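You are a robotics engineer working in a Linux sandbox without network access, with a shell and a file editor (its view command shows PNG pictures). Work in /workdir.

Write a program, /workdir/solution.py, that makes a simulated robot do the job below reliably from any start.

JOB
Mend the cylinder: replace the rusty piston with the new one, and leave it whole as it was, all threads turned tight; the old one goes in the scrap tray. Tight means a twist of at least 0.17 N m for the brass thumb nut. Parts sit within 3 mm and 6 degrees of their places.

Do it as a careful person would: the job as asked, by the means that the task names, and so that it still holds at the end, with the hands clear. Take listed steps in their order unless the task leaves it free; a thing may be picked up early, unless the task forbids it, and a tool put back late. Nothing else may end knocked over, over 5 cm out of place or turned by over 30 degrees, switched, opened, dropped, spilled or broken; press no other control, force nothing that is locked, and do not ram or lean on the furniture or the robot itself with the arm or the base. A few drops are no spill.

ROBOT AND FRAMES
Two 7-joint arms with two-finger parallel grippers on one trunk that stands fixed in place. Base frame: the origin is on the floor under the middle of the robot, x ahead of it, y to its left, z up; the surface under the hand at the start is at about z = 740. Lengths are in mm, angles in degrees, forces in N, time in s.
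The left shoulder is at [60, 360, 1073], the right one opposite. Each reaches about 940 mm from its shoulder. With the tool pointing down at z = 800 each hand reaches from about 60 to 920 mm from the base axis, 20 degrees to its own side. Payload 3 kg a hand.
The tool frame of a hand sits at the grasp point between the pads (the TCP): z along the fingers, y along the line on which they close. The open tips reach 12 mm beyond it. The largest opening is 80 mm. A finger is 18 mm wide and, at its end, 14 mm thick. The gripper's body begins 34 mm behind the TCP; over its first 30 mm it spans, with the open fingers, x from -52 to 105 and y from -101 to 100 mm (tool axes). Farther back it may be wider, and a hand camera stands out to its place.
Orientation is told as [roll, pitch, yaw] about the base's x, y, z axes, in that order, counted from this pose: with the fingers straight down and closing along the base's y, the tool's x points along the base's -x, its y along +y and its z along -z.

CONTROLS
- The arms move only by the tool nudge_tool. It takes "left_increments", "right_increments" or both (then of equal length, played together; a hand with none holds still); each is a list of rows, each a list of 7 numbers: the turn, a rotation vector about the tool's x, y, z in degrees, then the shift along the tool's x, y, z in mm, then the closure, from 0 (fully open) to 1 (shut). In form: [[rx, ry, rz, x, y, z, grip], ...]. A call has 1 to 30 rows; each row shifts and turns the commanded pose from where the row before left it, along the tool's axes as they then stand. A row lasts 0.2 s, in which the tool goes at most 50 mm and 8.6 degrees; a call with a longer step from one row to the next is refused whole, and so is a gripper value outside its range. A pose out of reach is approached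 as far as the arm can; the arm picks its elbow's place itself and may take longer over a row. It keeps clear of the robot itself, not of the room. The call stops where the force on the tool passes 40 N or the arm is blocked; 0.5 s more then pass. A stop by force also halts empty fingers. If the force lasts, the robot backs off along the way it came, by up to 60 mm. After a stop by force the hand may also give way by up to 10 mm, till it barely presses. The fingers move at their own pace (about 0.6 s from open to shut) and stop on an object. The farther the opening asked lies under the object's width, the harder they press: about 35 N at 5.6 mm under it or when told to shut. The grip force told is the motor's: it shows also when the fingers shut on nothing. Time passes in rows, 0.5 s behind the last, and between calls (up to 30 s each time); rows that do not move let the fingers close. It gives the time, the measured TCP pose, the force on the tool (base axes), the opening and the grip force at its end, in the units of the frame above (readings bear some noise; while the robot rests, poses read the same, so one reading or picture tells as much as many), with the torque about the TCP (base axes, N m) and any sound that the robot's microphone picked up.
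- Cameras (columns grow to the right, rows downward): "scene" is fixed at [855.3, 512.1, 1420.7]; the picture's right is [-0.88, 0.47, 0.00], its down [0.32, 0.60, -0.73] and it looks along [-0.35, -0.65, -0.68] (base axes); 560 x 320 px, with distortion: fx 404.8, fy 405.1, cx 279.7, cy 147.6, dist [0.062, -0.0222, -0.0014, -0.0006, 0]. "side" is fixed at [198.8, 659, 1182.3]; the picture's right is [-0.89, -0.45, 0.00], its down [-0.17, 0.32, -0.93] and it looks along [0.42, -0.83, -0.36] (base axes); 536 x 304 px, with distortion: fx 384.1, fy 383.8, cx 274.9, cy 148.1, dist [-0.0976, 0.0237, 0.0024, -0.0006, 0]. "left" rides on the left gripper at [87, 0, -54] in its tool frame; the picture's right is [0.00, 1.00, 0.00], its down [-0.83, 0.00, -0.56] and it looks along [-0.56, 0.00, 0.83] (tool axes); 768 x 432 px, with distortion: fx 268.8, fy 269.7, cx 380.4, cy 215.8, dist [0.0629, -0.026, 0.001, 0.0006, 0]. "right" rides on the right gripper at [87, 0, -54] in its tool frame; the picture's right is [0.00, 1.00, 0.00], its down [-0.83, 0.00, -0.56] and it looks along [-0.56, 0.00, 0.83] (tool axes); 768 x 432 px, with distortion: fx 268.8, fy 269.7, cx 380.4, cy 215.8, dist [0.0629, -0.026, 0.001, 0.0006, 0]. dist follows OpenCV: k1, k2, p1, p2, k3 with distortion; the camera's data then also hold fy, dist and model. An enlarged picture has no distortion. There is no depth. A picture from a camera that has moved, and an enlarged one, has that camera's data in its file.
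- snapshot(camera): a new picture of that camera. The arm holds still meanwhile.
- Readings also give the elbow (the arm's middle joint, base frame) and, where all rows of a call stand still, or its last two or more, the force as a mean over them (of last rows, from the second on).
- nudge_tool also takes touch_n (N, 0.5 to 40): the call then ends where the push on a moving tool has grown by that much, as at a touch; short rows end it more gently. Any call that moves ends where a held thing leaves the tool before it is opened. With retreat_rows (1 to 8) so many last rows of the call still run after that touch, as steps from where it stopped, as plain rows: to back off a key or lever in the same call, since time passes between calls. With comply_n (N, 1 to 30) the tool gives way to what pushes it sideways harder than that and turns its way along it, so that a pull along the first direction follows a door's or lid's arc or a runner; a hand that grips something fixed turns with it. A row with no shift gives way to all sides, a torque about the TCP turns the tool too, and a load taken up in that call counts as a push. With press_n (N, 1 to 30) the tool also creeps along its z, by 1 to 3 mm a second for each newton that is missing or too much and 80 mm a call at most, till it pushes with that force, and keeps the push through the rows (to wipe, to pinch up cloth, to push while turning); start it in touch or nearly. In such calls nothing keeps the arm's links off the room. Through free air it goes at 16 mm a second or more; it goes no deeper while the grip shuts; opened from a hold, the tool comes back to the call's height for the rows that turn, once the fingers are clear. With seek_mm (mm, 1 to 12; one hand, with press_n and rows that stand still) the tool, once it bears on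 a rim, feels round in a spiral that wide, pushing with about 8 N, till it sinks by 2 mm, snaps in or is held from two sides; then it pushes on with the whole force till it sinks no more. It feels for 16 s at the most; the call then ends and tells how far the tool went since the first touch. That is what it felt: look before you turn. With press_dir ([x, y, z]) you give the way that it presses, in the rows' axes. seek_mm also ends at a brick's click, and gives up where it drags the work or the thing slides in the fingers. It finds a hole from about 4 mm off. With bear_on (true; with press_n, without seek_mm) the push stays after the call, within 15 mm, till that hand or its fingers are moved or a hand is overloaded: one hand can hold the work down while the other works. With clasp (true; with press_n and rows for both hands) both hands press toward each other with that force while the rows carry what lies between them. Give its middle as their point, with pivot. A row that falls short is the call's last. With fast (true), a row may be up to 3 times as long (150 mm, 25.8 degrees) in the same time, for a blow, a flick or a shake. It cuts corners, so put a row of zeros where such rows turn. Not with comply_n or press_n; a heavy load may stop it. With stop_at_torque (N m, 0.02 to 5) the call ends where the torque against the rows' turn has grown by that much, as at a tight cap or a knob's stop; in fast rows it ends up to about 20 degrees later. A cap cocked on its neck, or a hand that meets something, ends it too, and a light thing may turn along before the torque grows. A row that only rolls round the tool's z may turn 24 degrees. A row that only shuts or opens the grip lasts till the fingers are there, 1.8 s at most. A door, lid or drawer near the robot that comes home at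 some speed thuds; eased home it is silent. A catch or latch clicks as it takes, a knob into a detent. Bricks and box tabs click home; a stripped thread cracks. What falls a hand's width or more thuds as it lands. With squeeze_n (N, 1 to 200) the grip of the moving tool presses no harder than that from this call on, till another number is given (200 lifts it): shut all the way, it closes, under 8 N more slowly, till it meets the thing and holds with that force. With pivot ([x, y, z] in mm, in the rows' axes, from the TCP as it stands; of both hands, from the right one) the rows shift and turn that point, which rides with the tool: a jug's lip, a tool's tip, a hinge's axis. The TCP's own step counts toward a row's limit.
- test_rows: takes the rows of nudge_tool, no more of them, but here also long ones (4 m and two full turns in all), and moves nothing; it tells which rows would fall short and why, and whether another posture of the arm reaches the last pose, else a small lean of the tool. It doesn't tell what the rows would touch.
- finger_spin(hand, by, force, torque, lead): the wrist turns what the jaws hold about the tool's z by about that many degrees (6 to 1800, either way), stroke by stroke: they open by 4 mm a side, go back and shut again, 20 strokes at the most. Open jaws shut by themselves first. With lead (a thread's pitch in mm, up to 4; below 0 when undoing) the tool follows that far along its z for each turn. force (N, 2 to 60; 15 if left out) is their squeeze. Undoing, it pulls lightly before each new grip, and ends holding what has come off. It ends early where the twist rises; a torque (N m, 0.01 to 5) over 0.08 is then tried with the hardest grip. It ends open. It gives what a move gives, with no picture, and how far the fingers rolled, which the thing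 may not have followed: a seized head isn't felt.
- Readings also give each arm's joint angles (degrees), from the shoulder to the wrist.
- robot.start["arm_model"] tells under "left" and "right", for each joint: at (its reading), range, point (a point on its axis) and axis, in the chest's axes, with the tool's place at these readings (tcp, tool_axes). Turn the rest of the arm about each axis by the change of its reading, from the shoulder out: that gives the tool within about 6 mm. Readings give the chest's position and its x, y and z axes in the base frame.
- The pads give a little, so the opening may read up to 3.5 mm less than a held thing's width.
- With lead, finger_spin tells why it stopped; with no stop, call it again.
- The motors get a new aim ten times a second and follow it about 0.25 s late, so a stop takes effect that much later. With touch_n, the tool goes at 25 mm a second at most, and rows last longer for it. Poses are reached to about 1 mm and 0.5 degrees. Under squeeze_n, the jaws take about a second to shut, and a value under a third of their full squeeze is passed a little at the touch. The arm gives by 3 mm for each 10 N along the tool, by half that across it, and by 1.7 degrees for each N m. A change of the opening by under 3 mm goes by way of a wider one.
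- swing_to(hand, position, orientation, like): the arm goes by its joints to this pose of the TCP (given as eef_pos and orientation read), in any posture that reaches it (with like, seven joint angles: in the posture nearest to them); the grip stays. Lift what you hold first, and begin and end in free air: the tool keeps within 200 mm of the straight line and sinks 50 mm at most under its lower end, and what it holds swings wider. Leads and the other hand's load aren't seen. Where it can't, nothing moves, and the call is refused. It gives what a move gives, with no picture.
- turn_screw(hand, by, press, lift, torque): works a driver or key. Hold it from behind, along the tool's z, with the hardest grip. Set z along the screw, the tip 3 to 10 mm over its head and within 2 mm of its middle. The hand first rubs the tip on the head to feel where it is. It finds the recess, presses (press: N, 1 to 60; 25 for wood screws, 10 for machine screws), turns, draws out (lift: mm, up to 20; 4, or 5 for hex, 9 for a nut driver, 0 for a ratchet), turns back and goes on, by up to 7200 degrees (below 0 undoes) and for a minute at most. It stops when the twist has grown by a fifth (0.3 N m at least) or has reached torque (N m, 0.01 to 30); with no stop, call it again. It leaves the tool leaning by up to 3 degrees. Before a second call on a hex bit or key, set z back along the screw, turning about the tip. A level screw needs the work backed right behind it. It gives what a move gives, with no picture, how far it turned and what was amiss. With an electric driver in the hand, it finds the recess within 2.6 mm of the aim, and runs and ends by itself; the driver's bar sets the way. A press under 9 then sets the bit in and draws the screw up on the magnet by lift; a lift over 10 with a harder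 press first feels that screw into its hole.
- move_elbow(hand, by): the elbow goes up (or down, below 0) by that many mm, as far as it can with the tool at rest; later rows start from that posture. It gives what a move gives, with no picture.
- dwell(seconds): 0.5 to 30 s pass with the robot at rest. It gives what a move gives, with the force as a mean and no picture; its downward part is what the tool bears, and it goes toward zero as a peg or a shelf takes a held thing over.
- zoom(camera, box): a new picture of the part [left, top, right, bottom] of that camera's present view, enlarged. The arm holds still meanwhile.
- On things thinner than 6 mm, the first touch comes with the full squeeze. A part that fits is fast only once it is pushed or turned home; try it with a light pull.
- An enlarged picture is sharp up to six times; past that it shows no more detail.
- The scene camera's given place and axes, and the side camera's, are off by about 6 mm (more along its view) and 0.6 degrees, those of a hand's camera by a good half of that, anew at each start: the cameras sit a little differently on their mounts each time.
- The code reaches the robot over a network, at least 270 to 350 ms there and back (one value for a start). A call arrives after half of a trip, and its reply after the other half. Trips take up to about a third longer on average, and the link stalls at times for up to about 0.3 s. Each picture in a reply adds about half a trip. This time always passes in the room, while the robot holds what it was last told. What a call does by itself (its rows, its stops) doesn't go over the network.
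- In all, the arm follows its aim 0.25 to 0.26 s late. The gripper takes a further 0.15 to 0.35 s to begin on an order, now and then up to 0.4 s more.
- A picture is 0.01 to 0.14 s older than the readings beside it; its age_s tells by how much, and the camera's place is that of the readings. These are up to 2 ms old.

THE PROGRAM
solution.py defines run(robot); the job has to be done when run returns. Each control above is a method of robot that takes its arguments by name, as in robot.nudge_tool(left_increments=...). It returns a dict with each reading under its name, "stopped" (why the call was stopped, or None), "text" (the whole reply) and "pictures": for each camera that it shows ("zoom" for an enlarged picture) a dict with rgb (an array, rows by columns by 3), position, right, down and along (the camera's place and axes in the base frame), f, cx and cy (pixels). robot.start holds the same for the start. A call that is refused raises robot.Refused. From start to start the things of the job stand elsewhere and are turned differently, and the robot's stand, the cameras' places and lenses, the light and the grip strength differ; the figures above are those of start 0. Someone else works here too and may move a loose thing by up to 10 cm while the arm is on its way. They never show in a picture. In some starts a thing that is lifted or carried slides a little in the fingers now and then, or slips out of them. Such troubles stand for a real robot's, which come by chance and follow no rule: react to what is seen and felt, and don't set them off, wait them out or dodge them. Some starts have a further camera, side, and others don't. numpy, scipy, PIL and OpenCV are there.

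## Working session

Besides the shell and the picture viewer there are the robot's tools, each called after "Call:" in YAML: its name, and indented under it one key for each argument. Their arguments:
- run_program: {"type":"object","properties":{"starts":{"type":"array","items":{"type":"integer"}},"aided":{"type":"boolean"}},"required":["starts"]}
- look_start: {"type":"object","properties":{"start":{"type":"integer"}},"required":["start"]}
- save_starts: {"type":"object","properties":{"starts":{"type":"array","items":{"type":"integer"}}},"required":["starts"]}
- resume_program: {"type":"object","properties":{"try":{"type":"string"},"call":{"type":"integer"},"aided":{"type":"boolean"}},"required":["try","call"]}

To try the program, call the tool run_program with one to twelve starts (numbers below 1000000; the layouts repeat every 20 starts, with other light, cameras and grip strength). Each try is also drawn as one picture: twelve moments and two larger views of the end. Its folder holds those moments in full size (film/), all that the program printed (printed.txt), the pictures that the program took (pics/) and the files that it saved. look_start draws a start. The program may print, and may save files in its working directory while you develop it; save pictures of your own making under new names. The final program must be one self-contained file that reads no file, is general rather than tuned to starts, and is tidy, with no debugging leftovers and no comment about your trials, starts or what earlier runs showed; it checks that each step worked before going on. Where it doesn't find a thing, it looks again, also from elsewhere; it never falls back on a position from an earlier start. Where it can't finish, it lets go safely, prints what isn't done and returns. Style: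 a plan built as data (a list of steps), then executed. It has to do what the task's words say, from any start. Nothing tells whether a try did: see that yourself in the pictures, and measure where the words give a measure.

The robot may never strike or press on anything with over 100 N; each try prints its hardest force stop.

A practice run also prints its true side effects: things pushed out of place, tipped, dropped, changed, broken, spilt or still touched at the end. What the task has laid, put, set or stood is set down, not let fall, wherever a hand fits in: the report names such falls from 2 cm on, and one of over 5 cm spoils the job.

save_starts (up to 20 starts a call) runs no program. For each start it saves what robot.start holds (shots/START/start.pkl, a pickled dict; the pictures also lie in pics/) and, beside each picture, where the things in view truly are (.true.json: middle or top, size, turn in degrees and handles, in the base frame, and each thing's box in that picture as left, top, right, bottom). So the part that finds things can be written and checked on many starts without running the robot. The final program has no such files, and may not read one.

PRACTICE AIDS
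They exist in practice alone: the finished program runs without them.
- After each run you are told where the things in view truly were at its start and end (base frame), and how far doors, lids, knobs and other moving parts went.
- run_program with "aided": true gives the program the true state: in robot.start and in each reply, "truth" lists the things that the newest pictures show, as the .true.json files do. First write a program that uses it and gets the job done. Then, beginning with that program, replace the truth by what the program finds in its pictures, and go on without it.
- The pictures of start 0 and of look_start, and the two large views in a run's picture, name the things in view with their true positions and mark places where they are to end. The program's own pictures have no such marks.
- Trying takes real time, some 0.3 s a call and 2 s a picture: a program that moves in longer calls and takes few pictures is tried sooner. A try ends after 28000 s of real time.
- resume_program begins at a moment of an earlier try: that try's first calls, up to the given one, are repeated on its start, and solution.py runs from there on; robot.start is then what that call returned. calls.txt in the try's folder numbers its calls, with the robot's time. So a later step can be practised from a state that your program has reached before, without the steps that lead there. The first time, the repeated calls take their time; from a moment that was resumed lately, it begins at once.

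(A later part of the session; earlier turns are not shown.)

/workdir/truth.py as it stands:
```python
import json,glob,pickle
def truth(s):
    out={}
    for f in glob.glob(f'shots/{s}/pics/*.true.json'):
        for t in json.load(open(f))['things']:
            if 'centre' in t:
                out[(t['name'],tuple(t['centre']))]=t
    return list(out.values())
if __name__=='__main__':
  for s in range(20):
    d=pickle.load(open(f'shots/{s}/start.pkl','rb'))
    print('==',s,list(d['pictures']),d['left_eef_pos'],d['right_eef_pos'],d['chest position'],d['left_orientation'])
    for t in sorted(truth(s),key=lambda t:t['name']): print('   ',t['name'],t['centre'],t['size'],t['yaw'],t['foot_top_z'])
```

View /workdir/my/m_left0.png

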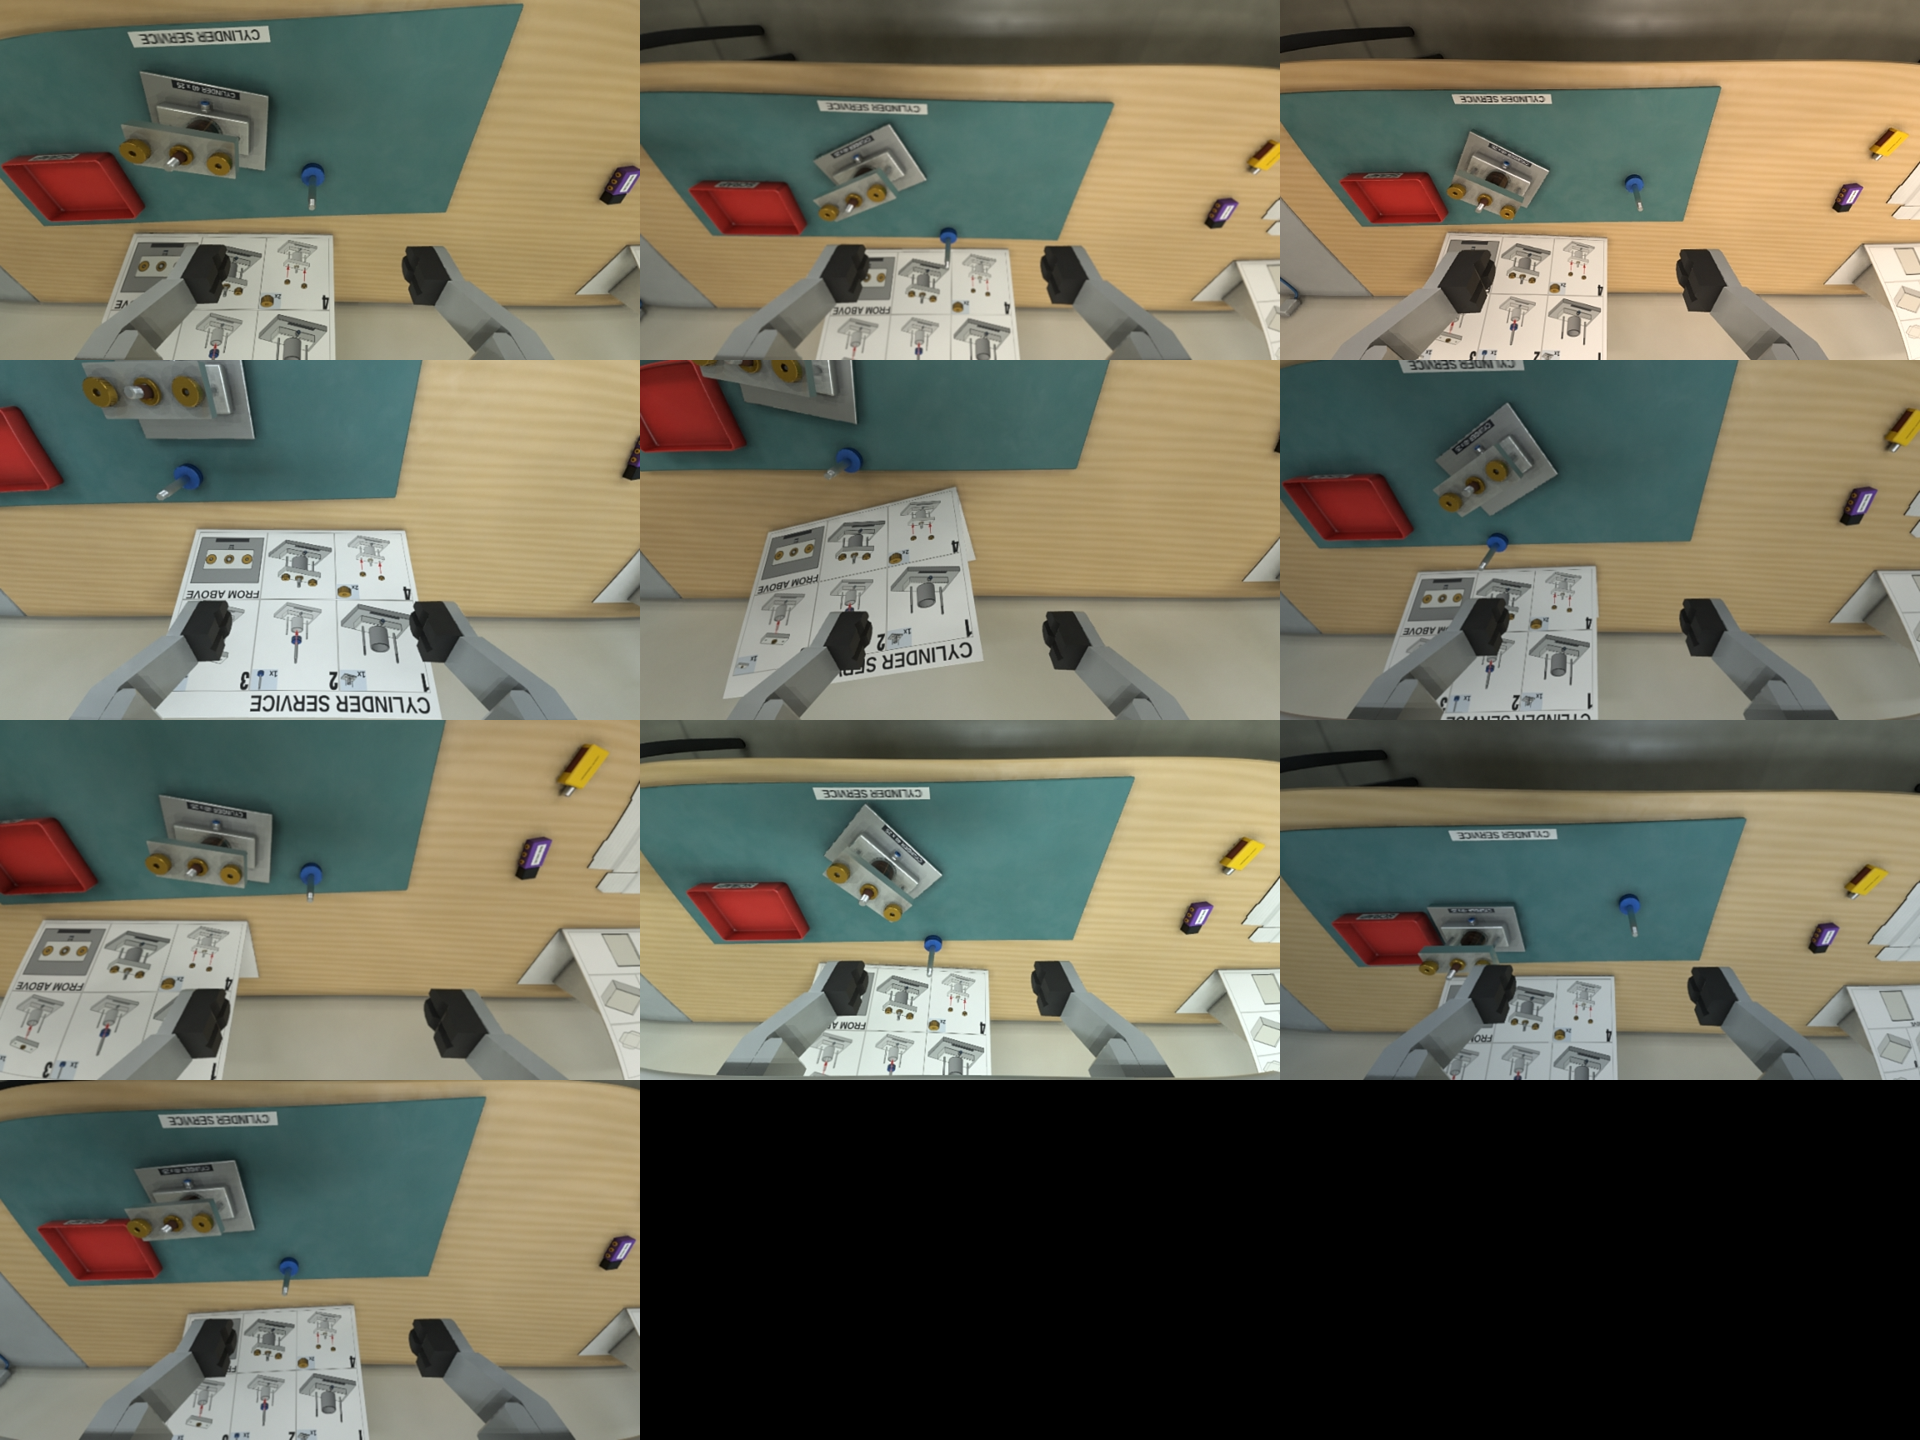

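View /workdir/my/m_left1.png

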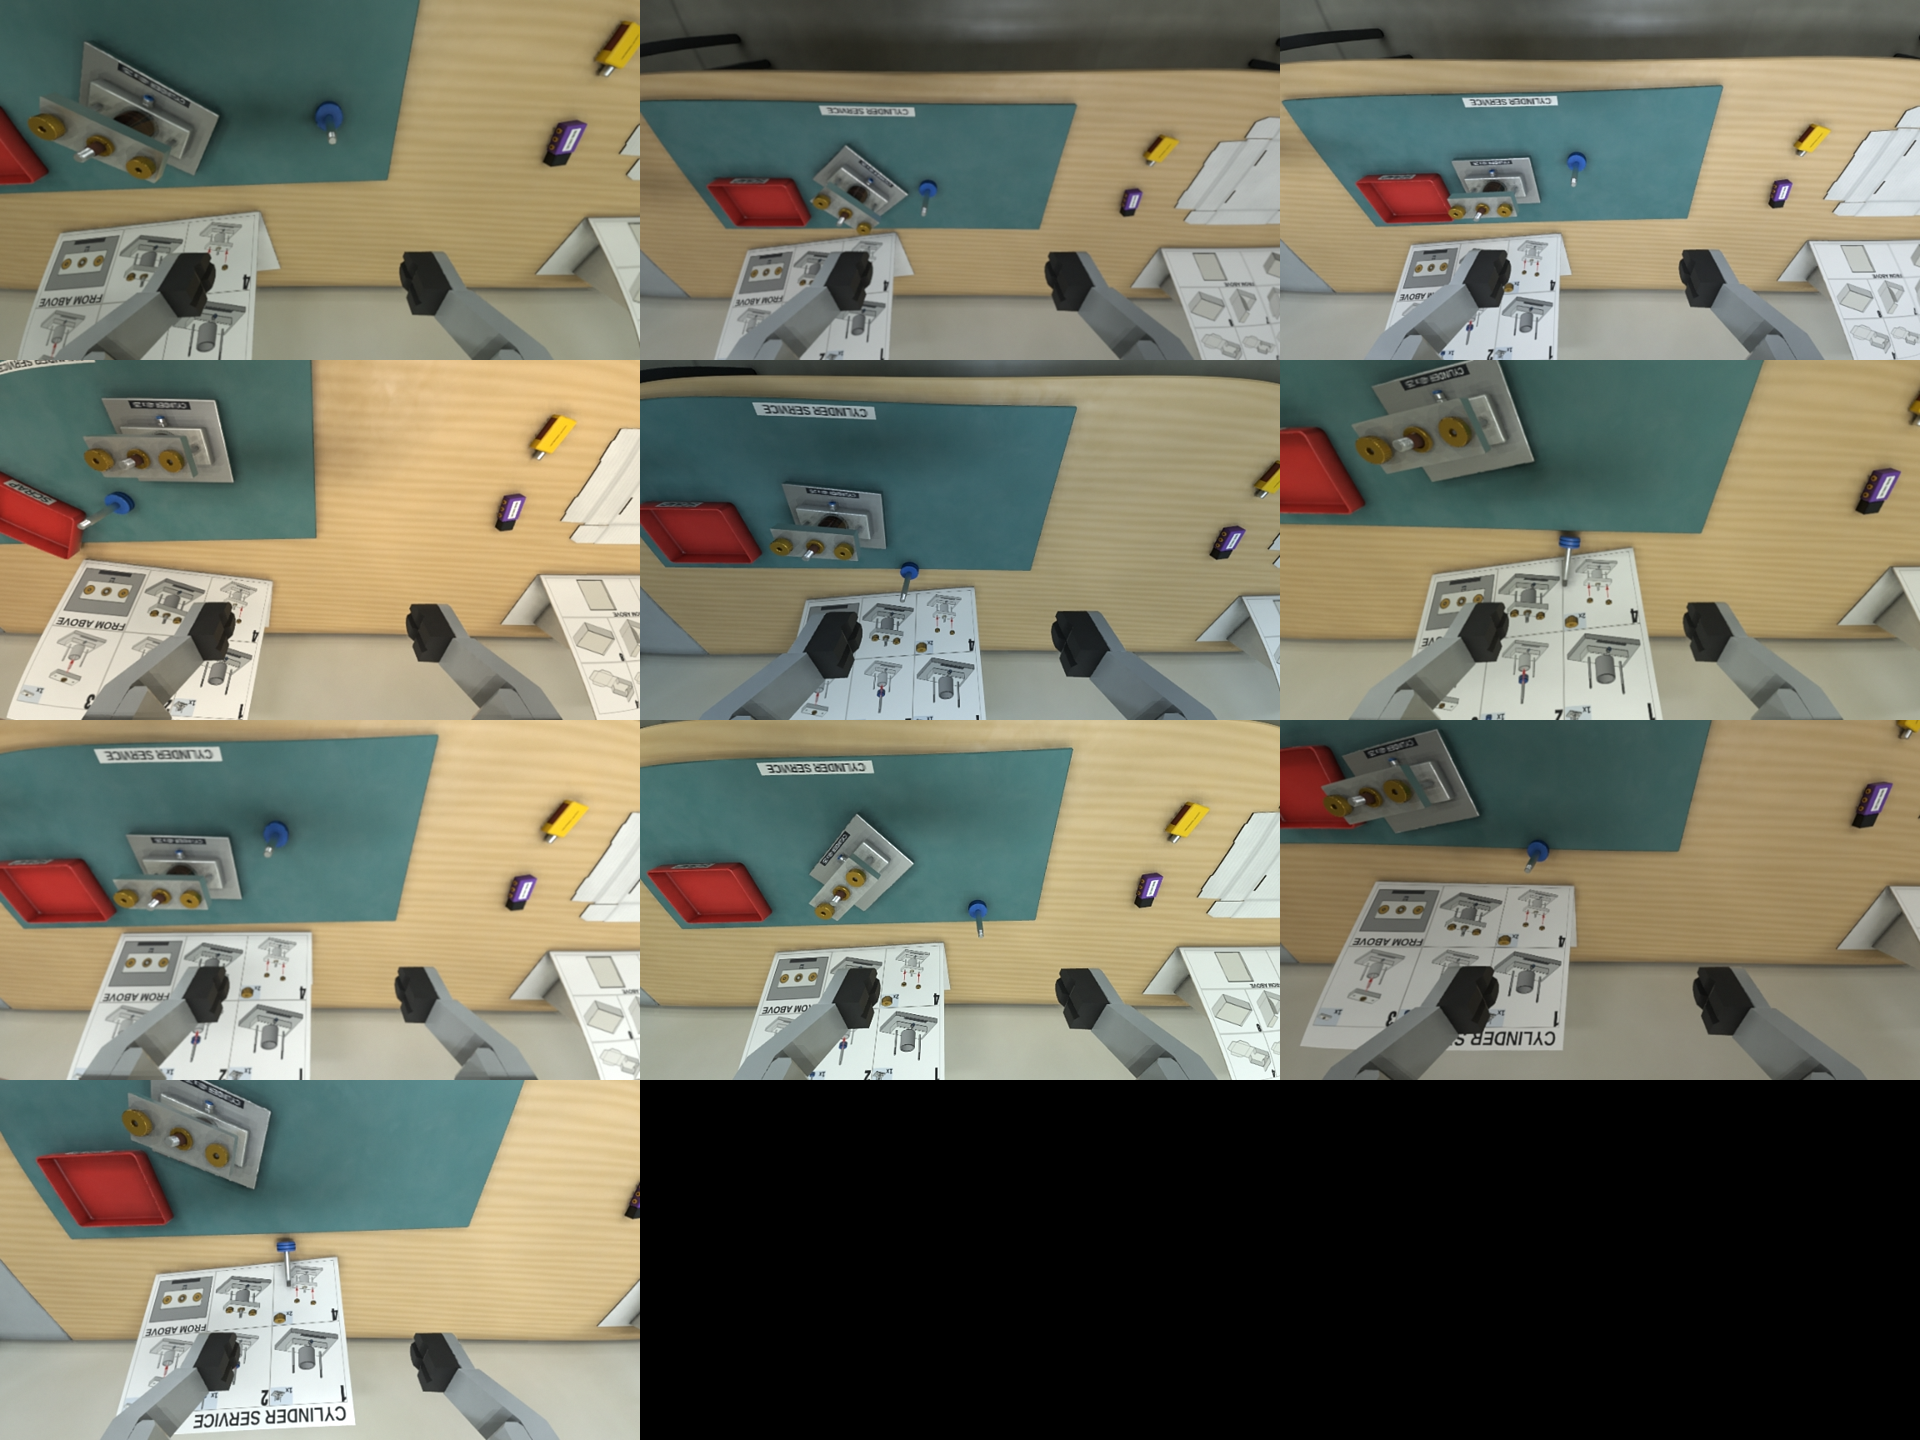

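```bash
cd /workdir; python3 -c "
from truth import *
for s in range(20):
  for t in truth(s):
    if t['name']=='new piston': print(s,t)
"
cat > solution.py <<'E'
import numpy as np
from scipy.spatial.transform import Rotation as Rot
R0=np.diag([-1.,1,-1])
def run(robot):
    print(robot.start.get('truth'))
    for cam,box in [('side',[45,60,245,240]),('side',[220,130,330,250]),('side',[175,190,225,255]),('left',[140,80,330,220]),('left',[340,185,420,260]),('scene',[265,120,365,225])]:
        r=robot.zoom(camera=cam,box=box)
        p=r['pictures']['zoom']; print(cam,box,{k:(v if k!='rgb' else v.shape) for k,v in p.items()})
        print(r['text'])
    print([m for m in dir(robot) if not m.startswith('_')])
E
```

```text
0 {'name': 'new piston', 'centre': [601.0, 180.0, 799.0], 'size': [39.0, 39.0, 94.0], 'yaw': 34.0, 'tilt': 0, 'foot_top_z': [752.0, 846.0], 'box': [362, 195, 390, 253]}
1 {'name': 'new piston', 'centre': [843.0, 146.0, 799.0], 'size': [39.0, 39.0, 94.0], 'yaw': -16.0, 'tilt': 0, 'foot_top_z': [752.0, 846.0], 'box': [360, 272, 380, 324]}
2 {'name': 'new piston', 'centre': [678.0, 280.0, 799.0], 'size': [39.0, 39.0, 94.0], 'yaw': -33.0, 'tilt': 0, 'foot_top_z': [752.0, 846.0], 'box': [414, 209, 437, 254]}
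3 {'name': 'new piston', 'centre': [607.0, 26.0, 799.0], 'size': [39.0, 39.0, 94.0], 'yaw': 174.0, 'tilt': 0, 'foot_top_z': [752.0, 846.0], 'box': [187, 123, 244, 169]}
4 {'name': 'new piston', 'centre': [625.0, -89.0, 799.0], 'size': [39.0, 39.0, 94.0], 'yaw': -173.0, 'tilt': 0, 'foot_top_z': [752.0, 846.0], 'box': [220, 104, 268, 144]}
5 {'name': 'new piston', 'centre': [702.0, -30.0, 799.0], 'size': [39.0, 39.0, 94.0], 'yaw': 45.0, 'tilt': 0, 'foot_top_z': [752.0, 846.0], 'box': [237, 207, 275, 253]}
6 {'name': 'new piston', 'centre': [598.0, 386.0, 799.0], 'size': [39.0, 39.0, 94.0], 'yaw': -10.0, 'tilt': 0, 'foot_top_z': [752.0, 846.0], 'box': [360, 170, 386, 219]}
7 {'name': 'new piston', 'centre': [742.0, 182.0, 799.0], 'size': [39.0, 39.0, 94.0], 'yaw': -107.0, 'tilt': 0, 'foot_top_z': [752.0, 846.0], 'box': [341, 258, 363, 309]}
8 {'name': 'new piston', 'centre': [636.0, 357.0, 799.0], 'size': [39.0, 39.0, 94.0], 'yaw': -27.0, 'tilt': 0, 'foot_top_z': [752.0, 846.0], 'box': [407, 208, 433, 260]}
9 {'name': 'new piston', 'centre': [602.0, 4.0, 799.0], 'size': [39.0, 39.0, 94.0], 'yaw': -50.0, 'tilt': 0, 'foot_top_z': [752.0, 846.0], 'box': [335, 212, 358, 259]}
10 {'name': 'new piston', 'centre': [524.0, 248.0, 799.0], 'size': [39.0, 39.0, 94.0], 'yaw': -93.0, 'tilt': 0, 'foot_top_z': [752.0, 846.0], 'box': [379, 121, 411, 173]}
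11 {'name': 'new piston', 'centre': [677.0, 300.0, 799.0], 'size': [39.0, 39.0, 94.0], 'yaw': -17.0, 'tilt': 0, 'foot_top_z': [752.0, 846.0], 'box': [334, 215, 357, 259]}
12 {'name': 'new piston', 'centre': [631.0, 253.0, 799.0], 'size': [39.0, 39.0, 94.0], 'yaw': -146.0, 'tilt': 0, 'foot_top_z': [752.0, 846.0], 'box': [345, 182, 368, 224]}
13 {'name': 'new piston', 'centre': [656.0, -114.0, 799.0], 'size': [39.0, 39.0, 94.0], 'yaw': 105.0, 'tilt': 0, 'foot_top_z': [752.0, 846.0], 'box': [92, 158, 162, 203]}
14 {'name': 'new piston', 'centre': [742.0, 115.0, 799.0], 'size': [39.0, 39.0, 94.0], 'yaw': -80.0, 'tilt': 0, 'foot_top_z': [752.0, 846.0], 'box': [312, 242, 335, 292]}
15 {'name': 'new piston', 'centre': [751.0, 163.0, 778.0], 'size': [39.0, 39.0, 94.0], 'yaw': 22.0, 'tilt': 62, 'foot_top_z': [735.0, 821.0], 'box': [334, 211, 361, 272]}
16 {'name': 'new piston', 'centre': [556.0, 162.0, 799.0], 'size': [39.0, 39.0, 94.0], 'yaw': -71.0, 'tilt': 0, 'foot_top_z': [752.0, 846.0], 'box': [316, 120, 347, 165]}
17 {'name': 'new piston', 'centre': [765.0, 428.0, 799.0], 'size': [39.0, 39.0, 94.0], 'yaw': 94.0, 'tilt': 0, 'foot_top_z': [752.0, 846.0], 'box': [394, 216, 416, 262]}
18 {'name': 'new piston', 'centre': [753.0, 36.0, 799.0], 'size': [39.0, 39.0, 94.0], 'yaw': -77.0, 'tilt': 0, 'foot_top_z': [752.0, 846.0], 'box': [293, 143, 323, 184]}
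19 {'name': 'new piston', 'centre': [753.0, -40.0, 778.0], 'size': [39.0, 39.0, 94.0], 'yaw': -121.0, 'tilt': 63, 'foot_top_z': [732.0, 823.0], 'box': [332, 194, 355, 248]}
```

Call:
run_program:
  starts: [0]
  aided: true

```text
start 0: the program ran to its end; ended at 3 s after 6 calls; force stops 0; side effects: none; picture: runs/002_start0/film.png
truly, at the start (base frame, mm): demonstration cylinder middle [517.0, 32.0, 805.0], turned -100.0 degrees; new piston middle [601.0, 180.0, 799.0], turned 34.0 degrees; cylinder cover middle [517.0, 32.0, 841.0], turned -100.0 degrees; brass thumb nut middle [525.0, 75.0, 855.0], turned -100.0 degrees; brass thumb nut middle [510.0, -11.0, 855.0], turned -100.0 degrees; rusty piston middle [517.0, 32.0, 833.0], turned -100.0 degrees; scrap tray top [628.0, -216.0, 756.0], turned 93.0 degrees; scrap tray middle [628.0, -216.0, 767.0], turned -87.0 degrees; cylinder service board middle [555.0, 31.0, 746.0], turned -87.0 degrees
truly, at the end (base frame, mm): demonstration cylinder middle [517.0, 32.0, 805.0], turned -100.0 degrees; new piston middle [601.0, 180.0, 799.0], turned 34.0 degrees; cylinder cover middle [517.0, 32.0, 841.0], turned -100.0 degrees; brass thumb nut middle [525.0, 75.0, 855.0], turned -100.0 degrees; brass thumb nut middle [510.0, -11.0, 855.0], turned -100.0 degrees; rusty piston middle [517.0, 32.0, 833.0], turned -100.0 degrees; scrap tray top [628.0, -216.0, 756.0], turned 93.0 degrees; scrap tray middle [628.0, -216.0, 767.0], turned -87.0 degrees; cylinder service board middle [555.0, 31.0, 746.0], turned -87.0 degrees
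833.0], 'size': [39.0, 39.0, 94.0], 'yaw': -100.0, 'tilt': 0, 'foot_top_z': [786.0, 880.0]}, {'name': 'scrap tray', 'top': [628.0, -216.0, 756.0], 'size': [150.0, 110.0], 'yaw': 93.0}, {'name': 'scrap tray', 'centre': [628.0, -216.0, 767.0], 'size': [160.0, 120.0, 30.0], 'yaw': -87.0, 'tilt': 0, 'foot_top_z': [752.0, 782.0]}, {'name': 'cylinder service board', 'centre': [555.0, 31.0, 746.0], 'size': [800.0, 320.0, 12.0], 'yaw': -87.0, 'tilt': 0, 'foot_top_z': [740.0, 752.0]}]
side [45, 60, 245, 240] {'position': array([ 198.8,  659. , 1182.3]), 'right': array([-0.8908, -0.4544,  0.    ]), 'down': array([-0.165 ,  0.3235, -0.9317]), 'along': array([ 0.4234, -0.83  , -0.3631]), 'f': 628.3, 'cx': 480.1, 'cy': 150.6, 'age_s': 0.084, 'rgb': (306, 536, 3)}
1.64 times; it has an f, cx and cy of its own
side [220, 130, 330, 250] {'position': array([ 198.8,  659. , 1182.3]), 'right': array([-0.8908, -0.4544,  0.    ]), 'down': array([-0.165 ,  0.3235, -0.9317]), 'along': array([ 0.4234, -0.83  , -0.3631]), 'f': 973.6, 'cx': 267.6, 'cy': 46.0, 'age_s': 0.086, 'rgb': (306, 536, 3)}
2.53 times; it has an f, cx and cy of its own
side [175, 190, 225, 255] {'position': array([ 198.8,  659. , 1182.3]), 'right': array([-0.8908, -0.4544,  0.    ]), 'down': array([-0.165 ,  0.3235, -0.9317]), 'along': array([ 0.4234, -0.83  , -0.3631]), 'f': 1778.6, 'cx': 617.7, 'cy': -194.7, 'age_s': 0.078, 'rgb': (306, 536, 3)}
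4.63 times; it has an f, cx and cy of its own
left [140, 80, 330, 220] {'position': array([ 392.1,  186.3, 1080.4]), 'right': array([6.e-04, 1.e+00, 5.e-04]), 'down': array([ 8.271e-01, -8.000e-04,  5.620e-01]), 'along': array([ 5.620e-01,  1.000e-04, -8.271e-01]), 'f': 849.9, 'cx': 831.2, 'cy': 421.9, 'age_s': 0.076, 'rgb': (435, 768, 3)}
3.16 times; it has an f, cx and cy of its own
left [340, 185, 420, 260] {'position': array([ 392.1,  186.4, 1080.4]), 'right': array([5.e-04, 1.e+00, 5.e-04]), 'down': array([ 8.270e-01, -7.000e-04,  5.621e-01]), 'along': array([ 5.621e-01,  1.000e-04, -8.270e-01]), 'f': 1566.2, 'cx': 386.1, 'cy': 178.9, 'age_s': 0.078, 'rgb': (435, 768, 3)}
5.83 times; it has an f, cx and cy of its own
scene [265, 120, 365, 225] {'position': array([ 855.3,  512.1, 1420.7]), 'right': array([-0.8805,  0.4741,  0.    ]), 'down': array([ 0.3222,  0.5984, -0.7336]), 'along': array([-0.3478, -0.6459, -0.6796]), 'f': 1229.9, 'cx': 173.0, 'cy': 83.5, 'age_s': 0.073, 'rgb': (318, 560, 3)}
3.04 times; it has an f, cx and cy of its own
['Refused', 'start']
```

```bash
cd /workdir; ls -R runs/002_start0; cat runs/002_start0/calls.txt; cat > mont.py <<'E'
import sys
from PIL import Image
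def mont(files,out,cols=2,W=None):
    ims=[Image.open(f).convert('RGB') if isinstance(f,str) else f for f in files]
    W=W or max(i.width for i in ims)
    ims=[i.resize((W,int(i.height*W/i.width)),Image.LANCZOS) for i in ims]
    H=max(i.height for i in ims)
    M=Image.new('RGB',(W*cols,H*((len(ims)+cols-1)//cols)))
    for k,i in enumerate(ims): M.paste(i,(k%cols*W,k//cols*H))
    M.save(out)
if __name__=='__main__':
    mont(sys.argv[4:],sys.argv[1],int(sys.argv[2]),int(sys.argv[3]))
E
python3 mont.py my/a.png 2 768 runs/002_start0/pics/*zoom*.png
```

```text
runs/002_start0:
calls.txt
film
film.png
pics
printed.txt
solution.py

runs/002_start0/film:
00_0s.png
01_0s.png
02_0s.png
03_0s.png
04_0s.png
05_0s.png
06_3s.png
07_3s.png
08_3s.png
09_3s.png
10_3s.png
11_3s.png

runs/002_start0/pics:
000_left.json
000_left.png
000_right.json
000_right.png
000_scene.json
000_scene.png
000_side.json
000_side.png
001_zoom.json
001_zoom.png
002_zoom.json
002_zoom.png
003_zoom.json
003_zoom.png
004_zoom.json
004_zoom.png
005_zoom.json
005_zoom.png
006_zoom.json
006_zoom.png
1 0.3 s zoom
2 0.8 s zoom
3 1.2 s zoom
4 1.8 s zoom
5 2.3 s zoom
6 2.8 s zoom
```

View /workdir/my/a.png

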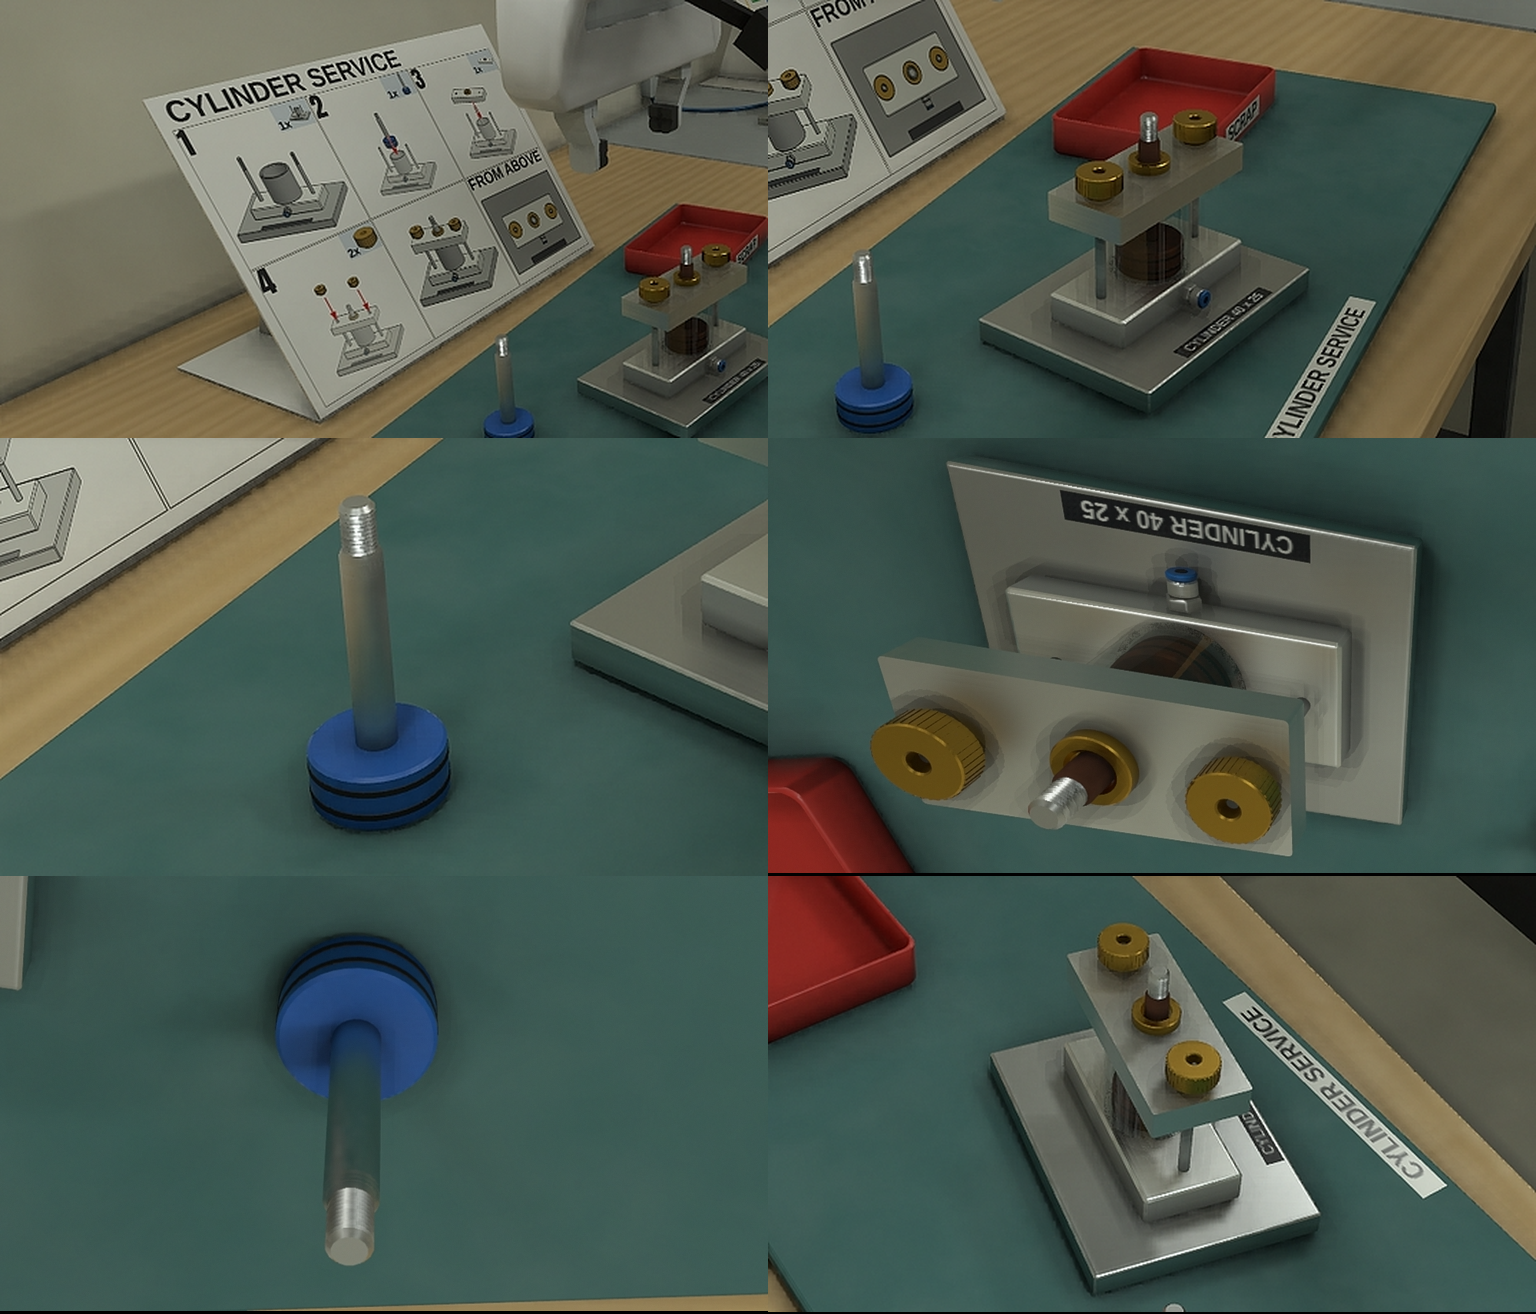

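```bash
cd /workdir; mkdir -p dev; cat > dev/lib0.py <<'E'
import numpy as np, pickle, cv2
from scipy.spatial.transform import Rotation as Rot
R0=np.diag([-1.,1,-1])
np.set_printoptions(precision=2,suppress=True,linewidth=160)
def down(yaw,pitch=0,roll=0): return Rot.from_euler('xyz',[roll,pitch,yaw],degrees=True).as_matrix()@R0
class Arm:
    def __init__(s,robot,hand):
        s.r=robot; s.h=hand; s.last=robot.start; s.take(robot.start); s.cp,s.cR=s.p.copy(),s.R.copy(); s.grip=0.; s.log=[]
    def take(s,d):
        if s.h+'_eef_pos' not in d: return d
        s.last=d; s.p=np.array(d[s.h+'_eef_pos']); o=d[s.h+'_orientation']; s.R=down(o[2],o[1],o[0]); return d
    def show(s,tag):
        d=s.last;h=s.h
        print(tag,'t',d['time'],'p',s.p,'err',s.p-s.cp,'o',d[h+'_orientation'],'F',d[h+'_ft_force'],'T',d[h+'_wrist_torque'],'open',d[h+'_opening'],'gf',d[h+'_grip_force'],'stop',d['stopped'],'pics',list(d.get('pictures',{})))
    def rows(s,p,R,step=40,ang=8):
        rv=Rot.from_matrix(s.cR.T@R).as_rotvec()
        n=int(max(1,np.ceil(np.linalg.norm(p-s.cp)/step),np.ceil(np.degrees(np.linalg.norm(rv))/ang)))
        out=[];Rc=s.cR
        for i in range(n):
            out.append([*map(float,np.degrees(rv)/n),*map(float,Rc.T@(p-s.cp)/n),s.grip]); Rc=Rc@Rot.from_rotvec(rv/n).as_matrix()
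        return out
    def nudge(s,rows,**k):
        return s.take(s.r.nudge_tool(**{s.h+'_increments':rows},**k))
    def go(s,p,R=None,step=40,tag='go',**k):
        p=np.array(p,float);R=s.cR if R is None else R
        rows=s.rows(p,R,step)
        for i in range(0,len(rows),30): d=s.nudge(rows[i:i+30],**k)
        s.cp,s.cR=p,R; s.show(tag)
        if d['stopped']: s.sync()
        return d
    def sync(s): s.cp,s.cR=s.p.copy(),s.R.copy()
    def jaws(s,mm,**k):
        s.grip=float(1-mm/80); d=s.nudge([[0,0,0,0,0,0,s.grip]],**k); s.show('jaws'); return d
    def zoomat(s,P,half,tag=''):
        C=s.p+s.R@np.array([87,0,-54.]); A=s.R@np.array([[0,1,0],[-.827,0,-.562],[-.562,0,.827]]).T
        q=A.T@(np.array(P)-C); f=269; u,v=384+f*q[0]/q[2],216+f*q[1]/q[2]; w=f*half/q[2]
        box=[int(max(0,u-w)),int(max(0,v-w*.5625)),int(min(767,u+w)),int(min(431,v+w*.5625))]
        d=s.r.zoom(camera=s.h,box=box); s.log.append((tag,s.p.copy(),s.R.copy(),d['pictures']['zoom'])); return d
def thing(robot,name): return [t for t in robot.start['truth'] if t['name']==name and 'centre' in t]
E
cat > dev/e1.py <<'E'
def run(robot):
    a=Arm(robot,'right'); l=Arm(robot,'left')
    l.go([400,400,1050])
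    c=np.array(thing(robot,'cylinder cover')[0]['centre']); yaw=thing(robot,'cylinder cover')[0]['yaw']+90
    nuts=[np.array(t['centre']) for t in thing(robot,'brass thumb nut')]
    for y,pit in [(0,0),(60,0),(-60,0),(0,25),(0,-20)]:
        R=down(y,pit); d=a.go(np.array([c[0],c[1],860])-R[:,2]*90,R)
        print(d['text'])
        a.zoomat([c[0],c[1],860],75,'cal')
    n=nuts[1]
    a.go([n[0],n[1],910],down(yaw+90)); a.jaws(40); a.zoomat(n,50)
    a.go([n[0],n[1],863],step=15); a.zoomat(n,50)
    d=a.jaws(0,squeeze_n=15); a.zoomat(n,50)
    for i in range(3):
        d=a.take(robot.finger_spin(hand='right',by=-1800,force=20,lead=-1)); print(d['text']); print({k:v for k,v in d.items() if k not in('text','pictures','truth')}); a.sync(); a.zoomat(a.p,50)
        if d['right_opening']<27: break
    pickle.dump(a.log,open('log.pkl','wb'))
E
cat dev/lib0.py dev/e1.py > solution.py
```

```text
(no output)
```

Call:
run_program:
  starts: [0]
  aided: true

```text
start 0: the program ran to its end; ended at 236 s after 24 calls; force stops 0; side effects: none; picture: runs/003_start0/film.png
truly, at the start (base frame, mm): demonstration cylinder middle [517.0, 32.0, 805.0], turned -100.0 degrees; new piston middle [601.0, 180.0, 799.0], turned 34.0 degrees; cylinder cover middle [517.0, 32.0, 841.0], turned -100.0 degrees; brass thumb nut middle [525.0, 75.0, 855.0], turned -100.0 degrees; brass thumb nut middle [510.0, -11.0, 855.0], turned -100.0 degrees; rusty piston middle [517.0, 32.0, 833.0], turned -100.0 degrees; scrap tray top [628.0, -216.0, 756.0], turned 93.0 degrees; scrap tray middle [628.0, -216.0, 767.0], turned -87.0 degrees; cylinder service board middle [555.0, 31.0, 746.0], turned -87.0 degrees
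truly, at the end (base frame, mm): demonstration cylinder middle [517.0, 32.0, 805.0], turned -100.0 degrees; new piston middle [601.0, 180.0, 799.0], turned 34.0 degrees; cylinder cover middle [517.0, 33.0, 841.0], turned -101.0 degrees; brass thumb nut middle [524.0, 75.0, 855.0], turned -99.0 degrees; brass thumb nut middle [510.0, -12.0, 858.0], turned -83.0 degrees; rusty piston middle [517.0, 32.0, 833.0], turned -97.0 degrees; scrap tray top [628.0, -216.0, 756.0], turned 93.0 degrees; cylinder service board middle [555.0, 31.0, 746.0], turned -87.0 degrees; scrap tray middle [628.0, -216.0, 767.0], turned -87.0 degrees; cylinder leaflet middle [861.0, 11.0, 873.0], turned -91.0 degrees; yellow light sensor middle [494.0, 719.0, 749.0], turned -15.0 degrees
1050.9], 'left_orientation': [0.0, 0.0, 0.0], 'left_ft_force': [0.4, -0.2, 1.0], 'left_mean force': [-0.01, 0.07, 0.14], 'left_wrist_torque': [0.0, 0.0, 0.01], 'left_opening': 79.9, 'left_grip_force': 0.1, 'left_joint angles': [2.7, -36.5, -9.0, 155.8, -6.1, 60.6, -1.5], 'left_elbow': [-61.4, 378.0, 1375.4], 'right_eef_pos': [509.9, -10.9, 865.1], 'right_orientation': [0.8, -0.4, -99.5], 'right_ft_force': [0.1, -0.6, -0.3], 'right_mean force': [-0.03, -0.02, -0.1], 'right_wrist_torque': [0.0, 0.01, -0.01], 'right_opening': 38.6, 'right_grip_force': 0.0, 'right_joint angles': [-15.9, 36.3, 55.0, 120.7, -44.2, 45.5, -193.3], 'right_elbow': [297.9, -355.5, 1297.9], 'chest position': [-0.1, 0.0, 1073.0], 'chest axes': [[1.0, 0.0, 0.0], [0.0, 1.0, 0.0], [0.0, 0.0, 1.0]], 'fingers rolled': -407.0, 'strokes': 6}
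time: 235.2
left_eef_pos: [400.3, 399.8, 1050.9]
left_orientation: [0.0, 0.0, 0.0]
left_ft_force: [-0.2, -0.7, 0.2]
left_mean force: [-0.1, 0.04, 0.08]
left_wrist_torque: [0.02, -0.01, 0.02]
left_opening: 79.9
left_grip_force: 0.0
left_joint angles: [2.7, -36.5, -9.0, 155.8, -6.1, 60.6, -1.5]
left_elbow: [-61.4, 378.0, 1375.4]
right_eef_pos: [509.7, -11.4, 866.0]
right_orientation: [1.1, -0.2, -100.6]
right_ft_force: [-1.1, 0.3, 0.1]
right_mean force: [-0.17, 0.09, -0.16]
right_wrist_torque: [0.0, -0.01, -0.01]
right_opening: 58.6
right_grip_force: 0.1
right_joint angles: [-15.6, 35.6, 54.6, 121.1, -43.9, 44.8, -192.3]
right_elbow: [292.0, -356.1, 1303.6]
chest position: [-0.1, 0.0, 1073.0]
chest axes: [[1.0, 0.0, 0.0], [0.0, 1.0, 0.0], [0.0, 0.0, 1.0]]
fingers rolled: -233.0
strokes: 5
{'stopped': None, 'time': 235.2, 'left_eef_pos': [400.3, 399.8, 1050.9], 'left_orientation': [0.0, 0.0, 0.0], 'left_ft_force': [-0.2, -0.7, 0.2], 'left_mean force': [-0.1, 0.04, 0.08], 'left_wrist_torque': [0.02, -0.01, 0.02], 'left_opening': 79.9, 'left_grip_force': 0.0, 'left_joint angles': [2.7, -36.5, -9.0, 155.8, -6.1, 60.6, -1.5], 'left_elbow': [-61.4, 378.0, 1375.4], 'right_eef_pos': [509.7, -11.4, 866.0], 'right_orientation': [1.1, -0.2, -100.6], 'right_ft_force': [-1.1, 0.3, 0.1], 'right_mean force': [-0.17, 0.09, -0.16], 'right_wrist_torque': [0.0, -0.01, -0.01], 'right_opening': 58.6, 'right_grip_force': 0.1, 'right_joint angles': [-15.6, 35.6, 54.6, 121.1, -43.9, 44.8, -192.3], 'right_elbow': [292.0, -356.1, 1303.6], 'chest position': [-0.1, 0.0, 1073.0], 'chest axes': [[1.0, 0.0, 0.0], [0.0, 1.0, 0.0], [0.0, 0.0, 1.0]], 'fingers rolled': -233.0, 'strokes': 5}
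```

```bash
cd /workdir; cat runs/003_start0/calls.txt | cut -c1-150; grep -v "^left_\|^chest\|^{" runs/003_start0/printed.txt | cut -c1-220 | grep -v "^right_\(eef\|ori\|ft\|wri\|open\|grip\|elb\)"; ls runs/003_start0 runs/003_start0/pics | tr '\n' ' '; python3 mont.py my/a.png 3 600 runs/003_start0/pics/*zoom*.png
```

```text
1 1.9 s nudge_tool
2 4.4 s nudge_tool
3 4.7 s zoom
4 7.3 s nudge_tool
5 7.7 s zoom
6 11.7 s nudge_tool
7 12.0 s zoom
8 14.8 s nudge_tool
9 15.2 s zoom
10 17.5 s nudge_tool
11 17.9 s zoom
12 21.1 s nudge_tool
13 22.6 s nudge_tool
14 22.9 s zoom
15 24.7 s nudge_tool
16 25.1 s zoom
17 27.3 s nudge_tool
18 27.6 s zoom
19 96.0 s finger_spin
20 96.3 s zoom
21 163.6 s finger_spin
22 163.9 s zoom
23 235.2 s finger_spin
24 235.6 s zoom
go t 1.9 p [ 400.3  400.1 1050.8] err [0.3 0.1 0.8] o [-0.2, -0.1, 0.0] F [0.1, -0.1, -0.1] T [-0.01, 0.03, 0.02] open 79.9 gf 0.1 stop None pics []
go t 4.4 p [516.1  32.7 949.7] err [-0.9  0.7 -0.3] o [-0.2, 0.1, 0.0] F [0.1, -0.1, 1.2] T [0.03, 0.02, -0.02] open 79.9 gf 0.0 stop None pics []
time: 4.4
right_joint angles: [22.8, 18.3, 18.9, 114.2, -7.9, 48.9, 46.0]
right joints allow a turn about the tool's z of: [80.0, -280.0]
go t 7.3 p [516.5  31.3 949.3] err [-0.5 -0.7 -0.7] o [-0.1, 0.0, 60.1] F [0.2, 0.0, -0.4] T [0.03, 0.0, 0.02] open 79.9 gf 0.1 stop None pics []
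time: 7.3
right_joint angles: [15.2, 19.1, 26.8, 114.5, -11.4, 48.9, -11.8]
right joints allow a turn about the tool's z of: [140.0, -220.0]
go t 11.7 p [517.1  32.3 950.1] err [0.1 0.3 0.1] o [0.0, 0.0, -60.1] F [0.5, -0.8, -0.1] T [0.01, 0.02, 0.0] open 79.9 gf 0.2 stop None pics []
time: 11.7
right_joint angles: [30.9, 17.5, 10.2, 114.4, -4.1, 48.4, 103.5]
right joints allow a turn about the tool's z of: [20.0, -340.0]
go t 14.8 p [555.7  31.8 940.8] err [ 0.66 -0.2  -0.77] o [0.0, 24.9, 0.0] F [-0.1, -0.2, -0.2] T [0.04, -0.04, 0.04] open 79.9 gf 0.0 stop None pics []
time: 14.8
right_joint angles: [18.3, 36.4, 20.4, 86.1, 2.9, 79.5, 36.1]
right joints allow a turn about the tool's z of: [90.0, -270.0]
go t 17.5 p [486.2  32.1 943.8] err [-0.02  0.1  -0.77] o [0.2, -20.0, 0.1] F [-0.5, -0.4, 0.5] T [-0.03, -0.01, 0.04] open 79.9 gf 0.1 stop None pics []
time: 17.5
right_joint angles: [31.8, 10.9, 11.9, 129.1, -33.3, 29.3, 70.7]
right joints allow a turn about the tool's z of: [50.0, -290.0]
go t 21.1 p [509.8 -11.5 909.9] err [-0.2 -0.5 -0.1] o [0.0, -0.3, 80.4] F [-0.3, 0.1, -0.7] T [-0.01, 0.01, 0.01] open 79.9 gf 0.0 stop None pics []
jaws t 22.6 p [509.7 -11.5 909.8] err [-0.3 -0.5 -0.2] o [-0.1, -0.3, 80.1] F [-0.3, 0.8, 0.7] T [-0.03, 0.04, 0.0] open 39.9 gf 0.0 stop None pics []
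go t 24.7 p [510.2 -10.6 862.2] err [ 0.2  0.4 -0.8] o [0.0, -0.2, 80.1] F [-0.9, 0.6, -0.1] T [0.04, 0.01, 0.01] open 39.9 gf 0.0 stop None pics []
jaws t 27.3 p [510.1 -10.8 862.3] err [ 0.1  0.2 -0.7] o [0.0, -0.2, 80.1] F [0.4, 0.0, -0.2] T [0.04, -0.02, 0.01] open 24.6 gf 13.3 stop None pics []
time: 96.0
right_mean force: [0.2, 0.03, -0.05]
right_joint angles: [-16.6, 36.9, 55.5, 120.6, -44.0, 45.8, -193.4]
fingers rolled: -463.0
strokes: 7
time: 163.6
right_mean force: [-0.03, -0.02, -0.1]
right_joint angles: [-15.9, 36.3, 55.0, 120.7, -44.2, 45.5, -193.3]
fingers rolled: -407.0
strokes: 6
time: 235.2
right_mean force: [-0.17, 0.09, -0.16]
right_joint angles: [-15.6, 35.6, 54.6, 121.1, -43.9, 44.8, -192.3]
fingers rolled: -233.0
strokes: 5
runs/003_start0: calls.txt film film.png log.pkl pics printed.txt solution.py  runs/003_start0/pics: 000_left.json 000_left.png 000_right.json 000_right.png 000_scene.json 000_scene.png 000_side.json 000_side.png 003_zoom.json 003_zoom.png 006_zoom.json 006_zoom.png 008_zoom.json 008_zoom.png 011_zoom.json 011_zoom.png 013_zoom.json 013_zoom.png 017_zoom.json 017_zoom.png 019_zoom.json 019_zoom.png 022_zoom.json 022_zoom.png 025_zoom.json 025_zoom.png 028_zoom.json 028_zoom.png 031_zoom.json 031_zoom.png 
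```

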